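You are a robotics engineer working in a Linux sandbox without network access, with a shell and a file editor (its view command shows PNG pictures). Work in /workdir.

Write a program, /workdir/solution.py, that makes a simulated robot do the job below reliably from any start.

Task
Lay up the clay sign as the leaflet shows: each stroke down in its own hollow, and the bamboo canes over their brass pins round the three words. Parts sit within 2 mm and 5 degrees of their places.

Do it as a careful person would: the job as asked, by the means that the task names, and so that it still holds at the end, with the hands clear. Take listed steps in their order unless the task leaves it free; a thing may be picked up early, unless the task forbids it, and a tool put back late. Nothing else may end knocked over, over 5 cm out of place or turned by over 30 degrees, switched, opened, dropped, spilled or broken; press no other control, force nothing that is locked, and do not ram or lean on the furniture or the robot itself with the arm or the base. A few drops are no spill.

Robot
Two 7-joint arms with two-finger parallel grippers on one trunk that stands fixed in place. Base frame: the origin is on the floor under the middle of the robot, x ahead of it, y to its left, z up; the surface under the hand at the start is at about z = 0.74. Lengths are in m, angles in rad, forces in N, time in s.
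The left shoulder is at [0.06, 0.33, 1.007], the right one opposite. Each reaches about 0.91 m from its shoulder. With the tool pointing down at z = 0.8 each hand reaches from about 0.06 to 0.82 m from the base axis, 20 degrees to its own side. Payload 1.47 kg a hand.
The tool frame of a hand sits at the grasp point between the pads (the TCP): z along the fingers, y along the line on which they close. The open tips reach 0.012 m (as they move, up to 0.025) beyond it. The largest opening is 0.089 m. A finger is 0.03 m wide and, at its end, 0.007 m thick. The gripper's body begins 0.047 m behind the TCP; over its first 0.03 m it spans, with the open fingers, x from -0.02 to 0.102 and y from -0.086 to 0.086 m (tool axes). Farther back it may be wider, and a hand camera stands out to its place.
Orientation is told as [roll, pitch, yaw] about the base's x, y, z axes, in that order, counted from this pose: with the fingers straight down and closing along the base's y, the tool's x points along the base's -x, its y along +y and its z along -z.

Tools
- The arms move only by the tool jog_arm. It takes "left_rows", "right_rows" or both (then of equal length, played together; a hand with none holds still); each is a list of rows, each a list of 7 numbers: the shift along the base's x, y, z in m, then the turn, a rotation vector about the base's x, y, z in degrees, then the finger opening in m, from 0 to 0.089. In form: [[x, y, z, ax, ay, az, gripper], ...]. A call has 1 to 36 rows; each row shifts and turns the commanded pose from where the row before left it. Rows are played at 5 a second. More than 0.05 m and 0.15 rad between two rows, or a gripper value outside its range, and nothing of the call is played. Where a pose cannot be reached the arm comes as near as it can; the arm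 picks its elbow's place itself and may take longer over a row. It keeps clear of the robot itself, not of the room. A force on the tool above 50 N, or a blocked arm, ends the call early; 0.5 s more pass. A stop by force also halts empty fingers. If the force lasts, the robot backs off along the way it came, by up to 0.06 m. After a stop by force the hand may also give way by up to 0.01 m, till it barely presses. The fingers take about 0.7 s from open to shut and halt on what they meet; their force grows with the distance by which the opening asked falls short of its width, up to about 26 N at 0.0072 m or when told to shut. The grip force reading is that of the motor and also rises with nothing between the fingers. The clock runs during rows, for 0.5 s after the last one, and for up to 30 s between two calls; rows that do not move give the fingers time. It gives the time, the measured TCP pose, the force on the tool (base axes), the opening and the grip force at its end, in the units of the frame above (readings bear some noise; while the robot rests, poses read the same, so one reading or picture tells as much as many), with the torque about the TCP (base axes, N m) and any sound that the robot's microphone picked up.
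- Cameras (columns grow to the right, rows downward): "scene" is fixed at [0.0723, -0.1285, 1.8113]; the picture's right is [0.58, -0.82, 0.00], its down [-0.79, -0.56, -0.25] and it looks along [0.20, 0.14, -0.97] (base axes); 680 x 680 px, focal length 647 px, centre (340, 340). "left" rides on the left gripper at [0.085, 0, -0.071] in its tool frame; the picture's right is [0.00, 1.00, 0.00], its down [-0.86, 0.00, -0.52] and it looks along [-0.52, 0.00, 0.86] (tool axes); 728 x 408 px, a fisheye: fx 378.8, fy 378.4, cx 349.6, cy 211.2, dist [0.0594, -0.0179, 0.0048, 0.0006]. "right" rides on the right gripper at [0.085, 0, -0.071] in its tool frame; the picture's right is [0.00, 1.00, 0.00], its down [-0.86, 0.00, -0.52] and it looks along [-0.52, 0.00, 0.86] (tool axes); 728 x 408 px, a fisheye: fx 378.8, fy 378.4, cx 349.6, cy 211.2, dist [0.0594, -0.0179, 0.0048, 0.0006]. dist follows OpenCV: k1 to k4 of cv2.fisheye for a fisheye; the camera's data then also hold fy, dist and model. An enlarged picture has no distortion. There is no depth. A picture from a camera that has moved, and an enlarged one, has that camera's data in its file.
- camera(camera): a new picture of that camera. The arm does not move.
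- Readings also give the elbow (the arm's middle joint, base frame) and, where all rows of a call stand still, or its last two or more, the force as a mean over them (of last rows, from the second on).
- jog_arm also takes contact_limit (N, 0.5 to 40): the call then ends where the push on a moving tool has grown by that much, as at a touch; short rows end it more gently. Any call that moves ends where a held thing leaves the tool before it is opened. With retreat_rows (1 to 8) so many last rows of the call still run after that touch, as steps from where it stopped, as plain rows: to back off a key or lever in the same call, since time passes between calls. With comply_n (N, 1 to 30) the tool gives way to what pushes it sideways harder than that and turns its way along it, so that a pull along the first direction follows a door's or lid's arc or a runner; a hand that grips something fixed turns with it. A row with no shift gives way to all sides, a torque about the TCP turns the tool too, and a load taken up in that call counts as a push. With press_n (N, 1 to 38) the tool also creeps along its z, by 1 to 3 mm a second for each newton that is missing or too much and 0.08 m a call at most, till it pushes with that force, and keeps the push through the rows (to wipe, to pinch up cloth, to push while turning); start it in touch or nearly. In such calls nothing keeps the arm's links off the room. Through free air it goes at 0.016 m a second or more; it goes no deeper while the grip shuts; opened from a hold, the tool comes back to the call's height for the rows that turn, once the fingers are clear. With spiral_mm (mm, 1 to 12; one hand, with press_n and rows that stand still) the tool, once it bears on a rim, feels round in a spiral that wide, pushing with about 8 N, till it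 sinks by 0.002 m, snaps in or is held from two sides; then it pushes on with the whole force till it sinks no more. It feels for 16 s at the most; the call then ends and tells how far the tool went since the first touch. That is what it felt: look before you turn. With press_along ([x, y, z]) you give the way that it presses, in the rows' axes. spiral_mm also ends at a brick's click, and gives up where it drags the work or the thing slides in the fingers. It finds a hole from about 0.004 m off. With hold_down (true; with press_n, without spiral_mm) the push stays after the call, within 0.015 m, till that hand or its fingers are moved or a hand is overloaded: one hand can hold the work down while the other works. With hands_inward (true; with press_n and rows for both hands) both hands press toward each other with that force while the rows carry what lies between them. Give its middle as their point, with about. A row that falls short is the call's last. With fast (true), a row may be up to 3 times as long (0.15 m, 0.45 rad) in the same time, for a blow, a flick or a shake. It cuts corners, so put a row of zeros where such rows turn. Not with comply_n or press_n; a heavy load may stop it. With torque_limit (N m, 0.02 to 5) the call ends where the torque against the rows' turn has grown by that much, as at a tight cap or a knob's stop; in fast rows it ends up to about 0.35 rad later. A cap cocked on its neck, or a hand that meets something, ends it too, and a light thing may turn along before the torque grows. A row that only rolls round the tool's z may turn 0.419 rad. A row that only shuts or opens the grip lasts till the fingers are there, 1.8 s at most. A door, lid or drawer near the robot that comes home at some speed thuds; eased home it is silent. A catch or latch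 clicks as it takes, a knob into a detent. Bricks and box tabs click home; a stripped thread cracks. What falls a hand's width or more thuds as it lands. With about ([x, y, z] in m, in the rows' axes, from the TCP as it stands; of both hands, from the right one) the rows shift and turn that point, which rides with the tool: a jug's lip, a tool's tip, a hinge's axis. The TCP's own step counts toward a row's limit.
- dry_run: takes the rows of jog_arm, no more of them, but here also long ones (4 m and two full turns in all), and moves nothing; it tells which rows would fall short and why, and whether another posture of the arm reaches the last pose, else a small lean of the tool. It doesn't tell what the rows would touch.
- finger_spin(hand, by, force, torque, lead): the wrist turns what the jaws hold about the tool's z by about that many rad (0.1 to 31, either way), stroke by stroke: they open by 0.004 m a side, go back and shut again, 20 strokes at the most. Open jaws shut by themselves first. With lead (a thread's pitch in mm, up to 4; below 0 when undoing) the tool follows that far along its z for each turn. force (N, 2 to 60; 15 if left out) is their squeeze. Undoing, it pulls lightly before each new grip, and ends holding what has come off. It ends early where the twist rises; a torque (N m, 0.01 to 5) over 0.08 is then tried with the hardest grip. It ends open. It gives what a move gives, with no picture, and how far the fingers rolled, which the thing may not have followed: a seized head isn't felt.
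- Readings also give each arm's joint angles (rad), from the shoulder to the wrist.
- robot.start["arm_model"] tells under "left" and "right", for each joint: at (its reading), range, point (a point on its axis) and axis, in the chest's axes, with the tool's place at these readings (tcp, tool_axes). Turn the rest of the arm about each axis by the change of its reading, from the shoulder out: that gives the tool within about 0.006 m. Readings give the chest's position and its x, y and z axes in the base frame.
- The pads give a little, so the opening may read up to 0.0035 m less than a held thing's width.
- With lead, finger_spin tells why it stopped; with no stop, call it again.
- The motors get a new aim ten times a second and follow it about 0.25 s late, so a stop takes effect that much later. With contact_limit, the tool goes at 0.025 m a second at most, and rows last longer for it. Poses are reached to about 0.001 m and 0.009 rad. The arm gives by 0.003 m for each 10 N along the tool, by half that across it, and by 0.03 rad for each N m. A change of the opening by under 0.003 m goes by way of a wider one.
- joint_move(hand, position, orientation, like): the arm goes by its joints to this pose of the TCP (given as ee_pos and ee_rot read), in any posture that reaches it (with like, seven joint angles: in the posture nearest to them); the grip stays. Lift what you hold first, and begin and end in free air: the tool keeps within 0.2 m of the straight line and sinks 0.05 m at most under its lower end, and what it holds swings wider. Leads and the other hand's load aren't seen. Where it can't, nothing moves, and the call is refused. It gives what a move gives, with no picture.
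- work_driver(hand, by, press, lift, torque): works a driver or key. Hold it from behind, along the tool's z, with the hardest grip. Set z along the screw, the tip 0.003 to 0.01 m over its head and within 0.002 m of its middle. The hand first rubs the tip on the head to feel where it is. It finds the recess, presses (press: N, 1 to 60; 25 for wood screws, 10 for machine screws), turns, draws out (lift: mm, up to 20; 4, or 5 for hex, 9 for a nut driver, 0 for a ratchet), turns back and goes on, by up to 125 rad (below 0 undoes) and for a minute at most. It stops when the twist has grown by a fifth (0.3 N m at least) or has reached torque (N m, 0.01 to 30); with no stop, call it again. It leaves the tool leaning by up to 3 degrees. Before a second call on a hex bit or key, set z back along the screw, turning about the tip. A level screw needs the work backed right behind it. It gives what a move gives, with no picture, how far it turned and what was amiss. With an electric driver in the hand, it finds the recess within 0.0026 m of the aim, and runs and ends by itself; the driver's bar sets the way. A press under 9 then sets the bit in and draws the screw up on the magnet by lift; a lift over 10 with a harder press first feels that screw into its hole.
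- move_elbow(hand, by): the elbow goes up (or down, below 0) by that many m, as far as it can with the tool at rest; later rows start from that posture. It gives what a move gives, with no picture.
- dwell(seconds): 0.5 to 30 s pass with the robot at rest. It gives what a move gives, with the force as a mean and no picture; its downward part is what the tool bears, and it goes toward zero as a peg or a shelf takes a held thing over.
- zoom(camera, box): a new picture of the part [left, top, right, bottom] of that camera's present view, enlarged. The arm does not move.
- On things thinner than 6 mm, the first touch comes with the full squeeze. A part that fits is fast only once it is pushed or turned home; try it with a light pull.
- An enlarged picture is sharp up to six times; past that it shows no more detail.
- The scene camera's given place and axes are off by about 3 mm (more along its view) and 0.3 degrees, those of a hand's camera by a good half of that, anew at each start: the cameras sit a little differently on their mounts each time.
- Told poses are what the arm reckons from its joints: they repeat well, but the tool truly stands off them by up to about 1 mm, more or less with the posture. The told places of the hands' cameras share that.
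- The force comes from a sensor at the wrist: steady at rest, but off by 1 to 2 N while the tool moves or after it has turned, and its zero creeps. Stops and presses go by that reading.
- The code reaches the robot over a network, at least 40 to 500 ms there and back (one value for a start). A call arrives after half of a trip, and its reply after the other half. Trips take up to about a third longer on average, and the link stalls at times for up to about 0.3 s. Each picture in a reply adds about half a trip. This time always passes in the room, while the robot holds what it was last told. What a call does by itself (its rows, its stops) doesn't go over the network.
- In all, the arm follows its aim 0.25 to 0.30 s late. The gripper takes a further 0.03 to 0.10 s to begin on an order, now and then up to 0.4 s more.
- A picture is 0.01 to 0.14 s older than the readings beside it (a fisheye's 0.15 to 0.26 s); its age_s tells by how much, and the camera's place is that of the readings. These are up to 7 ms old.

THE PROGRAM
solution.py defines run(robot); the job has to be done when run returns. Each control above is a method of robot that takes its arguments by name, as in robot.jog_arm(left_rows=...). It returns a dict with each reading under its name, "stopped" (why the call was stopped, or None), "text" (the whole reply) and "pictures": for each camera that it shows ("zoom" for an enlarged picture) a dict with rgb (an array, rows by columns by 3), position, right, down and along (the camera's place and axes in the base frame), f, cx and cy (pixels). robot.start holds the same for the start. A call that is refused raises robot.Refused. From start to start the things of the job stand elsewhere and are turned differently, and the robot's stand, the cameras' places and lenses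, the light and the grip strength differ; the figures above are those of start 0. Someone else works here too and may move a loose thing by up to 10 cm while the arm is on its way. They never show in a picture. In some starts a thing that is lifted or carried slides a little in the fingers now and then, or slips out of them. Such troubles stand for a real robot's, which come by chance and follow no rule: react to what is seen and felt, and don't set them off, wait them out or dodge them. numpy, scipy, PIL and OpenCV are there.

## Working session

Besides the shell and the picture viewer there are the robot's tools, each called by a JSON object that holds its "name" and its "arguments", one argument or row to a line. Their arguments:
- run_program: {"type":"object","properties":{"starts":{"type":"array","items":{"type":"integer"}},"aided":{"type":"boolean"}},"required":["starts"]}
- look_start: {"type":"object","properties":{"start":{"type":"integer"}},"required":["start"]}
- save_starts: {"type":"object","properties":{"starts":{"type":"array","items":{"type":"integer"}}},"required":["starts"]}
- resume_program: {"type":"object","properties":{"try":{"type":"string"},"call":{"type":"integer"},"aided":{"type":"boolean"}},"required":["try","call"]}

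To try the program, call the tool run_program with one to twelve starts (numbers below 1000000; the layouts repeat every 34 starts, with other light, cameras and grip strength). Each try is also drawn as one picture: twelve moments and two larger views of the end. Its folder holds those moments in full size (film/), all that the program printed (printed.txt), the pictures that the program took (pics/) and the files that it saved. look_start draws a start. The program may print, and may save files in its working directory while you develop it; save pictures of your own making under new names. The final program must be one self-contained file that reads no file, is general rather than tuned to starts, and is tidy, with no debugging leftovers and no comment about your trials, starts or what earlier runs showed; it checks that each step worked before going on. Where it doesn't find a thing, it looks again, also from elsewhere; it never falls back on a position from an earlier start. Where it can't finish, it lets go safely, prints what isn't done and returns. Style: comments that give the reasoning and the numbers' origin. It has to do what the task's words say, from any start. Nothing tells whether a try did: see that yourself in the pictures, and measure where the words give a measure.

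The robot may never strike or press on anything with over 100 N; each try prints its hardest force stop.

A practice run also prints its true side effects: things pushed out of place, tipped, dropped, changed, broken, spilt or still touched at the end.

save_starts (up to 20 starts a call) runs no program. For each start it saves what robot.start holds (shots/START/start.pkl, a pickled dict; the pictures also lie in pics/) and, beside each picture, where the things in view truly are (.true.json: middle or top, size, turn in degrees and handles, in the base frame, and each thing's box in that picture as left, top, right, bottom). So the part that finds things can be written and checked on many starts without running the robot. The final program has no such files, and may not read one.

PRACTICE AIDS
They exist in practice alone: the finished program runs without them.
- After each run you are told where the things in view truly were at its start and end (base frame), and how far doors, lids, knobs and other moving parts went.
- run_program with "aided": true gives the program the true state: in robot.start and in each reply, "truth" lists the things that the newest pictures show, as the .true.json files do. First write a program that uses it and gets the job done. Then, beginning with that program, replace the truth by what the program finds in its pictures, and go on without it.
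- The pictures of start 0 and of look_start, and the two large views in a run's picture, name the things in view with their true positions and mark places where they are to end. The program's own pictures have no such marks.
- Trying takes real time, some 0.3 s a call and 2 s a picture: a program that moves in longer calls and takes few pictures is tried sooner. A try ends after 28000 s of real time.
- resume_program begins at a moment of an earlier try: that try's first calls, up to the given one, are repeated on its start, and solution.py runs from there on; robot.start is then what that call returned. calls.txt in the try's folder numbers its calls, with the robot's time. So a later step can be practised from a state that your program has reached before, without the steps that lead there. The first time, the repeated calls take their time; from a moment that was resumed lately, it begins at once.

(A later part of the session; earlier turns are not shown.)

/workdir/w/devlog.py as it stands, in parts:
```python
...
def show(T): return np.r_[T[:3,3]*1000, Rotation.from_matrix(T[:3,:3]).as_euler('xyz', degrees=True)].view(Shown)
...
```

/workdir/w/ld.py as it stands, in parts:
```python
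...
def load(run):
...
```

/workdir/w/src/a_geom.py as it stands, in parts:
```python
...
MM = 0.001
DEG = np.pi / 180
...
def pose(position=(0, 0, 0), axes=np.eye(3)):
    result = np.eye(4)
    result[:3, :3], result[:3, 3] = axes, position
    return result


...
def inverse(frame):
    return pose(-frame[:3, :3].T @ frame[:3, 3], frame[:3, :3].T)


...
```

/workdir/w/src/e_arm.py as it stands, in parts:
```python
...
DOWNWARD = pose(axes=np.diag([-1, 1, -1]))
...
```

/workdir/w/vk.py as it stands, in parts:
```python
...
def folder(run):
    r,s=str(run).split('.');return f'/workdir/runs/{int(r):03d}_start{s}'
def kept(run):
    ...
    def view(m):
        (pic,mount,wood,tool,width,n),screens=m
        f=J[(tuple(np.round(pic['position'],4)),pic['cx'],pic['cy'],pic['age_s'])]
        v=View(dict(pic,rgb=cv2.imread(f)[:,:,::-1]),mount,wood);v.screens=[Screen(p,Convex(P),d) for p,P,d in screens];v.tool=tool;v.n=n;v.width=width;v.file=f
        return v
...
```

```bash
cd /workdir/w; cat > t10.py <<'E'
from vk import *
for run in ('9.5','9.15'):
  T=pickle.load(open(folder(run)+'/track.pkl','rb'));K=kept(run)
  tools={m[0][5]:(m[0][3],k['tag']) for k in K for m in k['views']}
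  n=0;out=[]
  for k,kw,r in T:
    if k=='jog_arm': last=r;lkw=kw;fresh=True
    else:
        n+=1
        if n in tools and fresh:
            side=kw['camera'];meas=pose(last[side+'_ee_pos'],Rotation.from_euler('xyz',last[side+'_ee_rot']).as_matrix())@DOWNWARD
            rows=np.array(lkw.get(side+'_rows',[[0]*7]));still=int((abs(rows[:,:6]).sum(1)==0).sum())
            out.append((n,side,tools[n][1],still,(tools[n][0]-meas)[:3,3]/MM,show(inverse(meas)@tools[n][0]),round(last[side+'_ee_rot'][2]/DEG),rows[max(-still-1,-len(rows)),:3]/MM))
        fresh=False
  for o in out[5:75:3]: print(*o[:4],o[4].view(Shown),o[5].view(Shown),o[6],o[7].view(Shown))
E
python t10.py
```

```text
29 left inspect 3 [0 -0.2 0.2] [-0.1 0.2 -0.2 -0.1 0 0] -137 [-11 26.5 -0.1]
33 left inspect 3 [0.2 0.1 0.1] [0.2 0.1 -0.1 0 0 0.1] -142 [-8.3 27.1 -0.3]
36 left seated 2 [-0.1 -0.1 0.1] [0.1 0.1 -0.1 0 0 0.1] 90 [-26.6 10 0]
39 left sight 3 [0.1 -0.3 0] [0.1 0.3 0 0 0.1 0] 180 [26.1 -30.1 -0.8]
42 left seated 2 [-0.1 -0.2 0.1] [-0.1 0.2 -0.1 -0.1 0 0.1] 180 [-10.2 -26.6 0]
45 left sight 4 [0 0.1 0] [0 -0.1 0 -0.1 0.1 0] 180 [20.8 -27.7 -1.8]
48 left inspect 3 [-0.2 0.5 0] [0.4 0.4 -0.1 0 0 0] -23 [4.6 14.5 -0.5]
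51 left sight 1 [0.1 0 0.4] [0.1 0 -0.4 0 0.1 0] 159 [0 0 -3]
54 right inspect 3 [-0.7 -0.1 -0.2] [0 0.7 0.2 0 0 0] 94 [27.5 -8.5 0.3]
57 right sight 1 [-0.3 -0.8 -0.3] [-0.3 0.8 0.3 0 0.1 0] -180 [0 0 -3]
60 right sight 1 [-0.9 -1 -0.3] [-0.9 1 0.3 0 0.1 0] 180 [0 0 -3]
63 right seated 2 [-0.7 -0.8 -0.3] [-0.7 0.8 0.3 0 0 0] 180 [-10.2 -26.6 0]
66 left sight 2 [-0.3 0.1 -0.1] [0.1 0.3 0.1 0 0 0] 53 [0 0 0]
69 left sight 0 [0 0 0.7] [0 0 -0.7 0 0 0.1] 54 [0 0 -1.4]
72 left inspect 3 [-0.5 -0.2 0.1] [0.1 0.5 -0.1 0 0.1 0] 98 [27.7 -6.4 -0.2]
75 left inspect 3 [-0.1 -0.1 0.3] [0.1 0.1 -0.3 0 0 0] 97 [27.6 -6.2 0]
78 left seated 2 [-0.1 0 0.2] [0 0.1 -0.2 0 0 0.1] 54 [-15.4 23.9 0]
81 left sight 4 [-0.1 0 0.1] [0 0.1 -0.1 0 0.1 0] 140 [2 17.5 -0.7]
84 left sight 1 [-0.1 -0.3 0.2] [0.1 0.3 -0.2 -0.1 0 0] 139 [0 0 -3]
87 right inspect 3 [-0.3 -1 -0.4] [-0.7 0.8 0.4 0 0 0] -157 [-0.9 28.7 -0.3]
90 right sight 1 [-1 -0.8 -0.2] [-1 0.9 0.2 0 0.1 0] 178 [0 0 -3]
93 right sight 1 [-0.9 -0.8 -0.2] [-0.8 0.9 0.2 0 0.1 0] 176 [0 0 -3]
96 right sight 4 [-0.7 -0.7 -0.2] [-0.7 0.7 0.2 0 0.1 0] 179 [2.8 23 -1.3]
99 right sight 1 [-0.9 -0.8 -0.2] [-0.9 0.8 0.2 0 0 0.1] 178 [0 0 -3]
30 left inspect 3 [-0.2 0.1 0.2] [0.1 -0.2 -0.2 -0.1 0 -0.1] -74 [-28.4 2.1 -0.2]
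33 left seated 2 [0.1 0.2 -0.3] [-0.2 -0.1 0.3 -0.1 0 -0.1] 90 [-26.6 10.1 0]
36 left sight 4 [-0.2 0 0.2] [-0.2 0 -0.2 -0.1 -0.1 -0.1] 180 [6.2 -14.1 -0.7]
39 left inspect 4 [-0.1 -0.1 -0.2] [-0.1 0.1 0.2 -0.1 -0.1 -0.1] 178 [-1.6 34.1 -1.2]
42 left sight 1 [-0.4 0.1 -0.2] [-0.4 -0.1 0.2 -0.1 0 0] 180 [0 0 -3]
45 left inspect 3 [-0.5 0 -0.3] [-0.2 0.4 0.3 -0.1 0.1 -0.1] 109 [28.3 -0.8 -0.4]
49 left inspect 3 [-0.3 0 0.3] [-0.1 0.3 -0.3 -0.1 0 0] 116 [28.2 2.8 0]
52 left sight 1 [-0.1 0.1 0.2] [-0.2 -0.1 -0.2 -0.1 0 0] 160 [0 0 -3]
56 left inspect 4 [-0.5 -0.4 0.2] [-0.5 -0.3 -0.2 -0.1 -0.1 0] -109 [10.1 -36.5 -9.5]
59 left sight 1 [-0.1 -0.1 0] [-0.1 0.1 0 -0.1 -0.1 -0.1] -180 [0 0 -3]
62 left sight 0 [0 -0.1 0.2] [0 0.1 -0.2 0 -0.1 0] -180 [0 0 -1.5]
65 left inspect 3 [-0.3 -0.3 0.2] [-0.4 0.1 -0.1 0 0 0] -156 [27.5 0 0]
68 left sight 1 [0.1 -0.2 0] [0.1 -0.2 0 -0.1 0.1 -0.1] 64 [0 0 -3]
71 left sight 4 [0.1 -0.1 -0.2] [0 -0.1 0.2 0 0.1 -0.1] 55 [-2.1 -36.7 -0.9]
74 left seated 2 [-0.2 0 -0.1] [0.1 0.2 0.1 0 0 0] 55 [-16.1 23.5 0]
77 right sight 3 [0 -0.6 -0.2] [0.4 0.5 0.2 -0.1 0 0] 141 [25.8 24.3 -1.1]
80 right sight 1 [-0.2 -0.9 0.2] [0.4 0.8 -0.3 -0.1 0 0] 141 [0 0 -3]
83 right wide 4 [-0.4 -0.6 0.1] [0.6 0.4 -0.1 -0.1 0 0] 90 [0 -8.7 35.9]
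87 left sight 4 [-0.2 0.1 -0.2] [-0.2 0 0.2 -0.1 0 -0.1] 141 [1.1 -1.8 -10.4]
90 left sight 1 [0.1 0 -0.2] [0.1 -0.1 0.2 -0.1 0 0] 139 [0 0 -3]
95 right inspect 3 [-0.1 -0.9 -0.2] [0.6 0.6 0.2 -0.1 0.1 0] 126 [-16 -23.4 0.1]
98 right inspect 4 [-0.2 -0.8 0.1] [0.5 0.6 -0.1 0 0 0] 126 [-27.3 -7.2 1.5]
101 right inspect 3 [-0.2 -0.5 0.1] [0.2 0.5 -0.1 -0.1 0 0.1] 141 [-20.4 -22.5 0.1]
104 right sight 1 [-0.1 -0.9 0] [0.5 0.7 0 0 0 0] 139 [0 0 -3]
```

```bash
cd /workdir/w; wc -l src/*; cat src/a_geom.py src/b_model.py
```

```text
  139 src/a_geom.py
  182 src/b_model.py
  264 src/c_view.py
  128 src/d_find.py
  199 src/e_arm.py
  190 src/f_bench.py
  211 src/g_plan.py
  433 src/h_job.py
 1746 total
from collections import namedtuple
from copy import copy
from functools import partial
from itertools import product

import cv2
import numpy as np
from scipy.ndimage import gaussian_filter1d
from scipy.spatial import ConvexHull, KDTree
from scipy.spatial.transform import Rotation

MM = 0.001
DEG = np.pi / 180
X, Y, Z = np.eye(3)


# ---------------------------------------------------------------------------
# Poses (4 x 4 matrices) and convex solids
# ---------------------------------------------------------------------------

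def pose(position=(0, 0, 0), axes=np.eye(3)):
    result = np.eye(4)
    result[:3, :3], result[:3, 3] = axes, position
    return result


def turn(vector, about=(0, 0, 0)):
    """The motion that turns by a rotation vector about a point."""
    axes = Rotation.from_rotvec(vector).as_matrix()
    return pose(about - axes @ about, axes)


def inverse(frame):
    return pose(-frame[:3, :3].T @ frame[:3, 3], frame[:3, :3].T)


def carry(frame, points):
    """Points given in a frame, told in that frame's parent."""
    return np.asarray(points) @ frame[:3, :3].T + frame[:3, 3]


def turn_between(first, second):
    """The rotation vector, in the parent's axes, from one frame to another."""
    return Rotation.from_matrix(second[:3, :3] @ first[:3, :3].T).as_rotvec()


def level_gap(first, second, points):
    """How far apart, at the most and heights aside, two frames put the same points."""
    return length((carry(first, points) - carry(second, points))[:, :2]).max()


def aligning(first, second):
    """The rotation vector of the least turn that takes one direction to another."""
    axis = np.cross(first, second)
    return angle(first, second) * (unit(axis) if axis.any() else X)


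def length(vectors):
    return np.linalg.norm(vectors, axis=-1)


def unit(vectors):
    return vectors / np.maximum(length(vectors), 1e-12)[..., None]


def angle(first, second):
    return np.arccos(np.clip(unit(first) @ unit(second), -1, 1))


def at_height(points, z):
    return np.c_[points, np.full(len(points), z)]


def corners(low, high):
    return np.array([(x, y, z) for x in (low[0], high[0]) for y in (low[1], high[1])
                     for z in (low[2], high[2])], float)


def edge_normals(polygon):
    """Outward normals of an anticlockwise polygon; edge i starts at corner i."""
    return unit(np.roll(polygon, -1, 0) - polygon)[:, ::-1] * (1, -1)


def inset(polygon, by):
    after = edge_normals(polygon)
    before = np.roll(after, 1, 0)
    return polygon - by * (before + after) / (1 + (before * after).sum(1))[:, None]


def along_outline(polygon, spacing, margin=0.0):
    """Points on a polygon's edges, `margin` clear of its corners, and their normals."""
    points, normals = [], []
    for start, end, normal in zip(polygon, np.roll(polygon, -1, 0), edge_normals(polygon)):
        span = length(end - start)
        steps = np.linspace(margin, span - margin, int(span / spacing) + 2)
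        points += [start + step * unit(end - start) for step in steps]
        normals += [normal] * len(steps)
    return np.array(points), np.array(normals)


class Convex:
    """A convex solid that can tell its outline and what it hides from an eye."""

    def __init__(self, points):
        hull = ConvexHull(points)
        self.points = points[hull.vertices]
        self.faces = hull.equations
        self.planes = np.unique(self.faces.round(7), axis=0)
        face, corner = np.nonzero(hull.neighbors > np.arange(len(hull.neighbors))[:, None])
        self.sides = np.c_[face, hull.neighbors[face, corner]]
        self.edges = points[np.c_[hull.simplices[face, corner - 1],
                                  hull.simplices[face, corner - 2]]]

    def outline(self, eye, spacing):
        """Points on the outline, and the outward normals of the sight planes through them."""
        facing = self.faces[:, :3] @ eye + self.faces[:, 3] > 0
        edges = self.edges[facing[self.sides[:, 0]] != facing[self.sides[:, 1]]]
        start, step = edges[:, 0], edges[:, 1] - edges[:, 0]
        normals = np.cross(unit(start - eye), step)
        spans = length(normals)
        normals *= np.sign(((start - self.points.mean(0)) * normals).sum(1))[:, None]
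        ends = np.cumsum(spans)
        marks = np.arange(spacing / 2, ends[-1], spacing)
        index = np.searchsorted(ends, marks)
        share = 1 - (ends[index] - marks) / spans[index]
        return start[index] + share[:, None] * step[index], unit(normals[index])

    def clearance(self, points):
        """How far the nearest point is outside at the least; below zero, how deep inside."""
        return (points @ self.planes[:, :3].T + self.planes[:, 3]).max(1).min(initial=1.0)

    def entry(self, eye, points):
        """Where each sight line enters the solid: 0 at the eye, 1 at its point, inf never."""
        slope = (points - eye) @ self.planes[:, :3].T
        slope[slope == 0] = 1e-15
        crossing = -(self.planes[:, :3] @ eye + self.planes[:, 3]) / slope
        enter = np.where(slope < 0, crossing, 0).max(1)
        return np.where(enter < np.where(slope > 0, crossing, np.inf).min(1), enter, np.inf)


# ---------------------------------------------------------------------------
# The kit. Its sizes were measured in enlarged hand-camera pictures, scaled by
# the arm's own travel. The sign's frame has its origin in the middle, on the
# floor of the hollows, with x along the words and y up the characters.
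# ---------------------------------------------------------------------------

SIGN_HALF = np.array([203, 77]) * MM
SIGN_BASE = 8 * MM     # thickness of the dark plate under the tiles
TILE_HALF = 56 * MM
TILE_PITCH = 126 * MM
TILE_TOP = 5 * MM      # also the depth of the hollows
PIN_TOP = 11.5 * MM
PIN_RADIUS = 1.5 * MM  # in holes of radius 2.1 mm
PART_HEIGHT = 14 * MM
STROKE_PLAY = 0.7 * MM  # between a stroke and its hollow, on each side
STROKE_CORNER, STROKE_EDGE = 2.1 * MM, 1.5 * MM  # radii of upright and of level edges
CANE_RADIUS = 6 * MM   # a cane is 12 mm wide, flat below and half round above
COLOURS = ("green", "blue", "red", "bamboo")

# Corners of each hollow in mm from its tile's middle: anticlockwise, down one
# flank and back up the other. The order within a word leaves the fingers room.
HOLLOWS = {
    "angled green": [(-38.65, 13.65), (-39.16, -37.25), (24.68, -36.72), (24.67, -25.44),
                     (-26.86, -24.95), (-27.35, 13.67)],
    "long green": [(-6.13, 41.65), (-6.13, -21.71), (6.18, -21.75), (6.16, 41.65)],
    "short green": [(28.89, 13.55), (28.87, -37.69), (41.17, -37.69), (41.2, 13.48)],
    "angled blue": [(-41.41, 9.92), (-24.67, 9.6), (-28.96, -3.99), (-43.61, -22.28),
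                    (-39.29, -26.66), (-19.02, -10.04), (-7.15, 22.57), (-41.8, 20.17)],
    "hooked blue": [(-4.51, 43.64), (-5.05, -28.87), (-14.5, -28.47), (-16.64, -35.3),
                    (7.24, -45.54), (6.71, 43.64)],
    "curved blue": [(9.79, 0.49), (19.97, -17.94), (39.55, -32.75), (47.68, -19.88),
                    (28.31, -10.03), (15.68, 4.56)],
    "short blue": [(16.97, 9.01), (40.35, 25.11), (30.76, 35.79), (12.26, 14.22)],
    "long red": [(-7.49, 43.77), (-8.04, 8.3), (-18.44, -14.46), (-41.31, -36.03),
                 (-37.53, -40.77), (-9.52, -21.65), (4.07, 5.47), (5.64, 43.4)],
    "curved red": [(5.76, -7.46), (16.02, -27.12), (37.47, -42.79), (45.52, -29.83),
                   (23.94, -18.9), (11.65, -3.64)],
    "short red": [(20.33, 2.25), (46.84, 27.76), (35.96, 37.0), (14.99, 6.83)],
    "drop red": [(-37.86, 17.9), (-33.82, -0.64), (-19.68, 5.53), (-30.6, 21.11)],
}


def rectangle(half, middle=(0, 0)):
    return np.array([(-1, -1), (1, -1), (1, 1), (-1, 1)]) * half + middle


def prism(plan, low, high):
    return Convex(np.vstack([at_height(plan, low), at_height(plan, high)]))


def hollow_outline(name):
    tile = COLOURS.index(name.split()[-1]) - 1
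    return np.array(HOLLOWS[name]) * MM + (tile * TILE_PITCH, 0)


def sign_rims():
    """Points on the upper edges of the tiles, normals that point off the white, and tangents."""
    tiles = [rectangle(TILE_HALF, (tile * TILE_PITCH, 0)) for tile in (-1, 0, 1)]
    found = [along_outline(outline, 4 * MM, margin=2 * MM)
             for outline in tiles + [hollow_outline(name)[::-1] for name in HOLLOWS]]
    points, normals = (np.vstack(part) for part in zip(*found))
    return at_height(points, TILE_TOP), at_height(normals, 0), np.cross(Z, at_height(normals, 0))


class Shape:
    """A solid made of convex pieces; its shells are coarser and 1.5 mm larger."""

    rings = None

    def __init__(self, name, colour, pieces, plans):
        self.name, self.colour = name, colour
        self.pieces = [Convex(piece) for piece in pieces]
        self.shells = [prism(plan, -8 * MM, 8 * MM) for plan in plans]
        self.points = np.vstack([piece.points for piece in self.pieces])
        self.radius = length(self.points).max()
        # How well it is lined up before it goes in: half its play, and 0.15 degrees.
        self.leeway = STROKE_PLAY / 2 + self.radius * 0.15 * DEG
        self.spacing = np.clip(length(np.ptp(self.points, axis=0)) / 60, 0.4 * MM, 1.2 * MM)

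    def outline(self, eye):
        found = []
        for piece in self.pieces:
            points, normals = piece.outline(eye, self.spacing)
            for other in self.pieces:
                if other is not piece:
                    free = np.isinf(other.entry(eye, points + 0.1 * MM * normals))
                    points, normals = points[free], normals[free]
            found.append((points, normals))
        return [np.vstack(part) for part in zip(*found)]

    def apart(self, first, second):
        """The distance and the angle between two poses, look-alike turns apart."""
        return (length(first[:3, 3] - second[:3, 3]),
                min(length(turn_between(first @ twin, second)) for twin in self.twins))


class Stroke(Shape):
    """A clay stroke. Its frame is at its centre of mass and, in place, parallel to the sign's.

    skin: points on its surface; rests: its directions that can point down when
    it lies; normals: those of the faces that a finger could lie against;
    chord: from end to end; twins: turns that leave it looking the same;
    homes: its place on the sign; entry: height of its foot when it starts to go in.
    """

    flank = PART_HEIGHT - 2 * STROKE_EDGE  # height of the flat of its sides
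    entry = TILE_TOP
    bare = TILE_TOP + 0.5 * MM  # left free under the fingertips, so that it can go right in

    def __init__(self, name):
        outline = inset(hollow_outline(name), STROKE_PLAY)
        moments = cv2.moments(np.float32(outline / MM))
        middle = np.array([moments["m10"], moments["m01"]]) / moments["m00"] * MM
        core = at_height(inset(outline - middle, STROKE_CORNER), 0)
        round_about = np.array([(np.cos(a), np.sin(a)) for a in np.arange(16) * np.pi / 8])
        bead = np.vstack([
            at_height(round_about * (STROKE_CORNER - STROKE_EDGE * (1 - np.cos(a))),
                      side * (PART_HEIGHT / 2 - STROKE_EDGE * (1 - np.sin(a))))
            for a in np.linspace(0, np.pi / 2, 5) for side in (-1, 1)])
        limbs = [[i, i + 1, -i - 2, -i - 1] for i in range(len(core) // 2 - 1)]
        super().__init__(name + " stroke", name.split()[-1],
                         [(core[limb, None] + bead).reshape(-1, 3) for limb in limbs],
                         [inset(outline - middle, -1.5 * MM)[limb] for limb in limbs])
        rim, _ = along_outline(outline - middle, 1.2 * MM, margin=1.2 * MM)
        self.skin = np.vstack([at_height(rim, z * MM) for z in np.linspace(-7, 7, 8)])
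        spine = (core + core[::-1])[:len(core) // 2] / 2
        self.chord = unit(spine[-1] - spine[0])
        hull = outline[ConvexHull(outline).vertices]
        broad = length(np.roll(hull, -1, 0) - hull) > 0.5 * self.radius
        self.rests = [-Z, Z, *at_height(edge_normals(hull)[broad], 0)]
        self.normals = [Z]
        for normal in at_height(np.vstack([edge_normals(outline), edge_normals(hull)]), 0):
            if abs(np.array(self.normals) @ normal).max() < np.cos(1.5 * DEG):
                self.normals.append(normal)
        self.twins = [pose()]
        if len(limbs) == 1:  # mirror symmetric, and alike above and below
            self.twins.append(turn(np.pi * self.chord))
            if abs(length(core[0] - core[3]) - length(core[1] - core[2])) < 0.5 * MM:
                self.twins += [turn(np.pi * Z) @ twin for twin in self.twins]
        self.homes = [pose((*middle, PART_HEIGHT / 2))]


class Cane(Shape):
    """A bamboo cane along x, with the same attributes as a stroke, and rings."""

    flank = 7.2 * MM
    entry = PIN_TOP
    bare = 3.5 * MM  # the pads must reach the flat of its sides; it slides down the last 1.5 mm

    def __init__(self, name, half, rings, homes):
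        arc = np.array([(np.cos(a), np.sin(a)) for a in np.linspace(0, np.pi, 25)])
        axis = np.array([0, PART_HEIGHT / 2 - CANE_RADIUS])
        foot = np.array([(-6, -6.2), (-5.2, -7), (5.2, -7), (6, -6.2)]) * MM  # chamfered
        section = np.vstack([CANE_RADIUS * arc + axis, foot])

        def at_stations(points, stations):
            return np.vstack([np.c_[np.full(len(points), x), points] for x in stations])

        super().__init__(name, "bamboo", [at_stations(section, (-half, half))],
                         [rectangle(np.array([half, CANE_RADIUS]) + 1.5 * MM)])
        skin = np.vstack([section[:25:4], foot, np.array([(-6, -1.5), (-6, -4), (6, -1.5), (6, -4),
                                                          (-2, -7), (2, -7)]) * MM])
        self.skin = at_stations(skin, np.linspace(-half, half, int(half / (1.5 * MM))))
        self.rings, self.ring_normals = at_stations(section[2:24:2], rings), at_stations(
            arc[2:24:2], 0 * rings)
        self.chord, self.normals, self.rests = X, [Y, Z], [-Z, Y, -Y]
        self.twins = [pose(), turn(np.pi * Z)]
        self.homes = [pose((x, y, PART_HEIGHT / 2)) @ turn(yaw * Z) for x, y, yaw in homes]


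RIMS = sign_rims()
TILES = prism(rectangle((TILE_PITCH + TILE_HALF, TILE_HALF)), -5 * MM, TILE_TOP + 1 * MM)
STROKES = [Stroke(name) for name in HOLLOWS]
SHORT_CANE = Cane("short cane", 56 * MM, np.array([-18, 18]) * MM,
                  [(x * TILE_PITCH, 0, np.pi / 2) for x in (-1.5, -0.5, 0.5, 1.5)])
LONG_CANE = Cane("long cane", 196 * MM, np.arange(-2.5, 3) * 66 * MM,
                 [(0, y * TILE_PITCH, 0) for y in (0.5, -0.5)])
SHAPES = STROKES + [SHORT_CANE, LONG_CANE]  # in the leaflet's order
PINS = np.array([(x * TILE_PITCH, y * 36 * MM) for x in (-1.5, -0.5, 0.5, 1.5) for y in (-1, 1)]
                + [(x * TILE_PITCH, y * TILE_PITCH) for x in (-1, 1) for y in (-0.5, 0.5)])
```

```bash
cd /workdir/w; cat src/c_view.py src/d_find.py
```

```text
# ---------------------------------------------------------------------------
# Pictures
# ---------------------------------------------------------------------------

def colour_score(rgb, colour):
    """Above zero where a pixel, balanced so that the wood is grey, has the colour.

    Ratios of the channels are used because they hold in shadow too. Each limit
    lies halfway between the backgrounds and the palest sheen of the colour.
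    """
    red, green, blue = np.moveaxis(np.log(rgb + 4), -1, 0)
    warm, cool = red - green, blue - green
    if colour == "red":
        return warm - 0.28
    if colour == "green":
        return np.minimum(-warm - 0.22, 0.42 - cool)
    if colour == "blue":
        return cool - 0.45
    if colour == "bamboo":
        return np.minimum(-cool - 1.3 * warm - 0.17, warm + 0.25)
    if colour == "white":
        return np.minimum(cool - 0.17, green - np.log(70))
    return np.log(70) - green  # the black fingers


# Channel weights that are near zero on the backgrounds and, being linear, have
# their steepest slope exactly on a blurred edge.
CONTRAST = {"red": (1, -1, 0), "green": (-1, 1, 0), "blue": (0, -1, 1),
            "bamboo": (-0.5, 1.5, -1), "black": (0, -1, 0)}


# A solid that spoils the sight lines that meet it within `depth` times their length.
Screen = namedtuple("Screen", "pose solid depth", defaults=[1])


class View:
    """A picture with its camera; `mount` is the camera's true offset in its own axes."""

    def __init__(self, picture, mount=(0, 0, 0), wood=(1, 1, 1)):
        told = np.array([picture[axis] for axis in ("right", "down", "along")]).T
        self.pose = pose(picture["position"], Rotation.from_matrix(told).as_matrix()) @ pose(mount)
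        self.rgb = picture["rgb"] / np.float32(wood)
        self.size = np.array(self.rgb.shape[1::-1])
        self.focal = np.array([picture["f"], picture.get("fy", picture["f"])])
        self.bend = picture.get("dist") if picture.get("model") == "fisheye" else None
        self.centre = np.array([picture["cx"], picture["cy"]]) - 0.5  # to array indices
        self.screens = []

    @property
    def eye(self):
        return self.pose[:3, 3]

    def project(self, points):
        local = carry(inverse(self.pose), points)
        if self.bend is None:
            scale = 1 / np.maximum(local[..., 2], 1e-6)
        else:
            radius = np.maximum(length(local[..., :2]), 1e-9)
            slant = np.arctan2(radius, local[..., 2])
            scale = slant * np.polyval([*self.bend[::-1], 1], slant ** 2) / radius
        return local[..., :2] * scale[..., None] * self.focal + self.centre

    def holds(self, pixels):
        return ((pixels >= 1) & (pixels <= self.size - 2)).all(-1)

    def behind(self, screens):
        view = copy(self)
        view.screens = self.screens + list(screens)
        return view

    def shows(self, points):
        """Whether the points are in the picture and not screened."""
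        seen = self.holds(self.project(points))
        for frame, solid, depth in self.screens:
            back = inverse(frame)
            seen &= solid.entry(carry(back, self.eye), carry(back, points)) >= depth
        return seen

    def sample(self, pixels):
        return cv2.remap(self.rgb, pixels.astype(np.float32), None, cv2.INTER_LINEAR)

    def profiles(self, points, normals, reach):
        """Colours along the normals to `reach` either way, but 5 pixels at least.

        Returns the offsets in metres, the colours, and which lie in the picture.
        """
        pixels = self.project(points)
        slope = (self.project(points + 0.1 * MM * normals) - pixels) / (0.1 * MM)
        offsets = np.maximum(reach, 5 / length(slope))[:, None] * np.linspace(-1, 1, 41)
        grid = pixels[:, None] + offsets[..., None] * slope[:, None]
        return offsets, self.sample(grid), self.holds(grid)


def peak_offset(offsets, values, near, span):
    """The offset of each row's highest value within `span` samples of `near`."""
    rows, columns = np.arange(len(values)), np.arange(values.shape[1])
    best = np.where(abs(columns - near[:, None]) <= span, values, -np.inf).argmax(1)
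    best = np.clip(best, 1, values.shape[1] - 2)
    before, top, after = (values[rows, best + shift] for shift in (-1, 0, 1))
    between = 0.5 * (after - before) / np.maximum(2 * top - before - after, 1e-6)
    return offsets[rows, best] + np.clip(between, -1, 1) * (offsets[:, 1] - offsets[:, 0])


def falling(values):
    return -gaussian_filter1d(values, 1.2, axis=1, order=1, mode="nearest")


def colour_gaps(view, points, normals, colour, reach):
    """How far out along each normal the colour ends; NaN where it doesn't within reach."""
    if not len(points):
        return np.zeros(0)
    offsets, rgb, valid = view.profiles(points, normals, reach)
    inside = gaussian_filter1d(colour_score(rgb, colour), 1, axis=1) > 0
    leaves = inside[:, :-1] & ~inside[:, 1:] & valid[:, :-1] & np.roll(valid, -2, 1)[:, :-1]
    nearest = np.where(leaves, abs(offsets[:, :-1]), np.inf).argmin(1)
    gaps = peak_offset(offsets, falling(rgb @ CONTRAST[colour]), nearest, 3)
    return np.where(leaves.any(1), gaps, np.nan)


def outline_gaps(shape, frame, view, reach):
    """A shape's outline points and normals, and how far out the picture has each.

    A flank seen at under 25 degrees may mirror the ground instead of showing
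    its colour, so there the colour may end at its foot or at its top.
    """
    eye = carry(inverse(frame), view.eye)
    points, normals = shape.outline(eye)
    up = np.sign(eye[2]) * Z
    facing = (unit(eye - points) * unit(normals * (1, 1, 0))).sum(1)
    grazed = (normals @ up < -0.005) & (facing < np.sin(25 * DEG))
    tops = carry(frame, points + shape.flank * grazed[:, None] * up)
    points, normals = carry(frame, points), normals @ frame[:3, :3].T
    seen = view.shows(points)
    points, tops, normals = points[seen], tops[seen], normals[seen]
    gaps, top_gaps = (colour_gaps(view, at, normals, shape.colour, reach) for at in (points, tops))
    higher = np.isnan(gaps) | (abs(top_gaps) < abs(gaps))
    return np.where(higher[:, None], tops, points), normals, np.where(higher, top_gaps, gaps)


def ring_gaps(shape, frame, view, reach):
    """The same for the edges of a cane's dark rings, which fix it lengthwise.

    A ring is 2 mm wide and stands 0.5 mm proud, so it hides its far foot.
    """
    eye = carry(inverse(frame), view.eye)
    middles, outward = np.tile(shape.rings, (2, 1)), np.tile(shape.ring_normals, (2, 1))
    inward = np.repeat([X, -X], len(shape.rings), axis=0)
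    sight = unit(middles - eye)
    points = middles - MM * inward + 0.5 * MM * outward * (sight[:, :1] * inward[:, :1] < 0)
    normals = unit(np.cross(np.cross(inward, outward), sight)) @ frame[:3, :3].T
    points = carry(frame, points)
    seen = view.shows(points) & ((sight * outward).sum(1) < -0.35)
    return points[seen], normals[seen], colour_gaps(view, points[seen], normals[seen],
                                                    shape.colour, reach)


def part_gaps(shape, frame, view, reach):
    found = outline_gaps(shape, frame, view, reach)
    if shape.rings is None:
        return found
    return [np.concatenate(both) for both in zip(found, ring_gaps(shape, frame, view, reach))]


def sighted(edges, frame, view):
    """Those points of some edges (points, outward normals, tangents) that a view shows."""
    points = carry(frame, edges[0])
    seen = view.shows(points)
    outward, along = (vectors[seen] @ frame[:3, :3].T for vectors in edges[1:])
    normals = unit(np.cross(along, points[seen] - view.eye))
    return points[seen], normals * np.sign((normals * outward).sum(1))[:, None]


def finger_gaps(edges, frame, view, reach):
    """The same for edges of the black fingers."""
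    points, normals = sighted(edges, frame, view)
    return points, normals, colour_gaps(view, points, normals, "black", reach)


def rim_gaps(frame, view, reach):
    """The same for the rims of the sign's white tiles and of their hollows."""
    points, normals = sighted(RIMS, frame, view)
    if not len(points):
        return points, normals, np.zeros(0)
    offsets, rgb, valid = view.profiles(points, normals, reach)
    grey = rgb.mean(2)
    drop = falling(grey)
    # Where a rim's wall shows there are two steps down; the rim is the first.
    strong = (drop > 0.5 * drop.max(1, keepdims=True)) & (drop >= np.roll(drop, -1, 1))
    first = strong.argmax(1)
    rows = np.arange(len(first))
    white, beyond = rgb[rows, np.maximum(first - 6, 0)], rgb[rows, np.minimum(first + 6, 40)]
    good = (first > 1) & (first < 39) & (beyond.mean(1) < 0.88 * white.mean(1))
    free = valid.all(1)
    for colour in COLOURS:  # a part in front of the rim says nothing about it
        free &= (colour_score(white, colour) < 0) & (colour_score(beyond, colour) < 0)
    gaps = np.where(good, peak_offset(offsets, drop, first, 1), np.nan)
    return points[free], normals[free], gaps[free]


class Fit:
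    """A pose brought to agree with the edges in some views.

    gaps_of(frame, view, reach) measures the edges. The search narrows from
    `reach` to half a millimetre. `spread` (m, rad; along and about `axes`) is how
    far the pose may be from `prior`, and `slack` how far the earlier cameras may
    be off the last.
    """

    def __init__(self, gaps_of, prior, views, reach, spread, slack=0.0, axes=np.eye(3)):
        frame, shifts = prior, np.zeros((len(views), 3))
        weights = np.diag(np.r_[np.broadcast_to(spread[0], 3), np.broadcast_to(spread[1], 3),
                                [slack] * (shifts.size - 3), [0] * 3, 0.06 * MM].clip(1e-6) ** -2)
        both = np.kron(np.eye(2), axes)
        weights[:6, :6] = both @ weights[:6, :6] @ both.T
        reaches = [reach]
        while reaches[-1] > 0.5 * MM:
            reaches.append(max(0.65 * reaches[-1], 0.5 * MM))
        for reach in [reach] + reaches + reaches[-1:]:
            rows, gaps, grain = [], [], []
            for index, view in enumerate(views):
                shifted = pose(shifts[index]) @ frame
                points, normals, gap = gaps_of(shifted, view, reach)
                row = np.zeros((len(gap), len(weights)))
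                row[:, :6] = np.c_[normals, np.cross(points - shifted[:3, 3], normals)]
                row[:, 6 + 3 * index:9 + 3 * index] = normals
                row[:, -1] = 1  # all edges may seem a little too far out or in
                rows.append(row)
                gaps.append(gap)
                # An edge is good to a third of a pixel, and the models to 0.03 mm.
                grain.append(0.03 * MM + 0.3 * length(points - view.eye) / view.focal[0])
            rows, gaps, grain = np.vstack(rows), np.concatenate(gaps), np.concatenate(grain)
            off = np.r_[frame[:3, 3] - prior[:3, 3], turn_between(prior, frame), shifts.ravel(), 0]
            step = self.solve(rows, gaps, grain, (reach - 0.5 * MM) / 3, weights, off)
            frame = pose(step[:3]) @ turn(step[3:6], frame[:3, 3]) @ frame
            shifts += step[6:-1].reshape(-1, 3)
        misses = np.nan_to_num(abs(gaps - rows @ step) / grain, nan=np.inf)
        self.pose = frame
        self.swell = step[-1]  # DEV
        self.count = len(gaps)
        self.agreement = np.mean(misses < 3) if self.count >= 12 else 0.0
        self.misfit = np.mean(np.minimum(misses, 6) ** 2) if self.count >= 12 else 36.0

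    @staticmethod
    def solve(rows, gaps, grain, tolerance, weights, off):
        """One robust least-squares step. Some eight neighbouring points err alike."""
        found = np.isfinite(gaps)
        rows, gaps, grain = rows[found], gaps[found], grain[found]
        step = np.zeros(len(weights))
        for widen in (6, 3, 1.5, 1):
            miss = (gaps - rows @ step) / (widen * (2 * grain + tolerance))
            trust = 1 / (8 * (grain + tolerance / 4) ** 2 * (1 + miss ** 2) ** 2)
            step = np.linalg.solve(rows.T * trust @ rows + weights,
                                   rows.T @ (trust * gaps) - weights @ off)
        return step


def fit_part(shape, frame, views, reach, **options):
    return Fit(partial(part_gaps, shape), frame, views, reach, **options)


def fit_sign(frame, views, reach, **options):
    return Fit(rim_gaps, frame, views, reach, **options)


# ---------------------------------------------------------------------------
# Finding things without knowing where they are
# ---------------------------------------------------------------------------

class Chart:
    """A view redrawn as a map of the level plane through `middle`: x across, y down."""

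    def __init__(self, view, middle, half, step):
        self.eye, self.step = view.eye, step
        self.corner = middle - np.r_[np.broadcast_to(half, 2), 0]
        columns, rows = np.rint(2 * (middle - self.corner)[:2] / step).astype(int) + 1
        points = self.corner + step * np.dstack(np.meshgrid(range(columns), range(rows), [0]))
        pixels, sparse = view.project(points), points[::4, ::4]
        self.rgb = view.sample(pixels)
        seen = np.float32(view.shows(sparse.reshape(-1, 3)).reshape(sparse.shape[:2]))
        self.seen = view.holds(pixels) & (cv2.resize(seen, (columns, rows)) > 0.99)

    def place(self, cell):
        return self.corner + self.step * np.r_[cell, 0]

    def shadow(self, shape, frame):
        """The convex polygons, in cells, that a shape covers as seen from the eye."""
        polygons = []
        for piece in shape.pieces:
            sight = carry(frame, piece.points) - self.eye
            hits = self.eye + sight * (self.corner[2] - self.eye[2]) / sight[:, 2:]
            polygons.append(cv2.convexHull(np.float32((hits - self.corner)[:, :2] / self.step)))
        return polygons

    def coloured(self, colour):
        """Where the colour is; gaps as narrow as a cane's rings and holes are closed."""
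        mask = np.uint8(colour_score(cv2.GaussianBlur(self.rgb, (3, 3), 0), colour) > 0)
        return self.seen & (cv2.morphologyEx(mask, cv2.MORPH_CLOSE, self.disc(2.5 * MM)) > 0)

    def disc(self, radius):
        width = 2 * round(radius / self.step) + 1
        return cv2.getStructuringElement(cv2.MORPH_ELLIPSE, (width, width))


def fill(polygons, size, corner=0):
    mask = np.zeros(size, np.uint8)
    for polygon in polygons:
        cv2.fillConvexPoly(mask, np.int32(16 * (polygon - corner)), 1, shift=4)
    return mask


def stencil(polygons):
    """The smallest mask that holds the polygons, and its corner."""
    cells = np.vstack(polygons)[:, 0]
    corner = np.floor(cells.min(0)) - 1
    return fill(polygons, (cells.max(0) - corner + 3).astype(int)[::-1], corner), corner


def edge_headings(mask):
    """The headings of a mask's straight edges, longest first."""
    contours, _ = cv2.findContours(np.uint8(mask), cv2.RETR_EXTERNAL, cv2.CHAIN_APPROX_NONE)
    polygons = [cv2.approxPolyDP(contour, 2, True)[:, 0] for contour in contours]
    edges = np.vstack([np.roll(polygon, 1, 0) - polygon for polygon in polygons])
    headings = []
    for x, y in edges[np.argsort(-length(edges))]:
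        if all(abs(np.sin(np.arctan2(y, x) - other)) > 0.07 for other in headings):
            headings.append(np.arctan2(y, x))
    return headings


def guesses(chart, patch, colour):
    """(shape, pose) of the ways in which a part could cover a coloured patch, best first.

    Only those turns are tried that lay the part's longest edge along an edge of the patch.
    """
    votes = np.float32(patch) - (chart.seen & ~chart.coloured(colour))
    middle = pose(chart.place(np.argwhere(patch).mean(0)[::-1]))
    headings = edge_headings(patch)[:4]
    found = []
    for shape in (shape for shape in SHAPES if shape.colour == colour):
        for rest in (turn(aligning(rest, -Z)) for rest in shape.rests):
            plan = [cv2.convexHull(np.float32(carry(rest, piece.points)[:, :2] / (0.5 * MM)))
                    for piece in shape.pieces]
            yaws = np.array(headings) - edge_headings(stencil(plan)[0])[0]
            for yaw in np.r_[yaws, yaws + np.pi]:
                frame = middle @ turn(yaw * Z) @ rest
                mask, corner = stencil(chart.shadow(shape, frame))
                if np.less(mask.shape, votes.shape).all():
                    scores = cv2.matchTemplate(votes, np.float32(mask), cv2.TM_CCORR)
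                    _, score, _, cell = cv2.minMaxLoc(scores)
                    shift = chart.place(cell) - chart.place(corner)
                    found.append((score, shape, pose(shift) @ frame))
    found.sort(key=lambda guess: -guess[0])
    distinct = []
    for score, shape, frame in found:
        if score > 0.75 * found[0][0] and not any(
                shape is other and shape.apart(frame, place)[1] < 12 * DEG
                for other, place in distinct):
            distinct.append((shape, frame))
    return distinct


def wood_colour(chart):
    """The colour of the bench, which is the warmer half of what a hand's camera has in view."""
    rgb = chart.rgb[chart.seen & (chart.rgb[..., 1] > 60) & (chart.rgb.max(2) < 250)]
    order = np.argsort(rgb[:, 0] / (rgb[:, 2] + 1))
    wood = np.median(rgb[order[len(order) // 2:]], axis=0)
    return wood / wood[1]


def search_sign(view, middle):
    """The sign's pose if it is in the view, by its three bright squares in a dark frame."""
    chart = Chart(view, middle, 0.6, 4 * MM)
    bright = np.log(chart.rgb[..., 2] + 10)
    bright = np.float32(chart.seen * (bright - np.median(bright[chart.seen])))
    outlines = [rectangle(SIGN_HALF)] + [rectangle(TILE_HALF, (x * TILE_PITCH, 0))
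                                         for x in (-1, 0, 1)]
    found = []
    for yaw in np.arange(0, 180, 3) * DEG:
        polygons = [carry(turn(yaw * Z), at_height(outline, 0))[:, None, :2] / chart.step
                    for outline in outlines]
        plate, corner = stencil(polygons)
        tiles = fill(polygons[1:], plate.shape, corner)
        pattern = np.float32(tiles / tiles.sum() - (plate - tiles) / (plate - tiles).sum())
        _, score, _, cell = cv2.minMaxLoc(cv2.matchTemplate(bright, pattern, cv2.TM_CCORR))
        found.append((score, pose(chart.place(cell - corner) - TILE_TOP * Z) @ turn(yaw * Z)))
    guess = max(found, key=lambda candidate: candidate[0])[1]
    fits = [fit_sign(guess @ turn(yaw * Z), [view], 6 * MM, spread=(0.02, (0.005, 0.005, 0.1)))
            for yaw in (0, np.pi)]
    best = min(fits, key=lambda fit: fit.misfit)
    search_sign.fits = fits  # DEV
    return best.pose if best.agreement > 0.75 and best.count > 0.4 * len(RIMS[0]) else None
```

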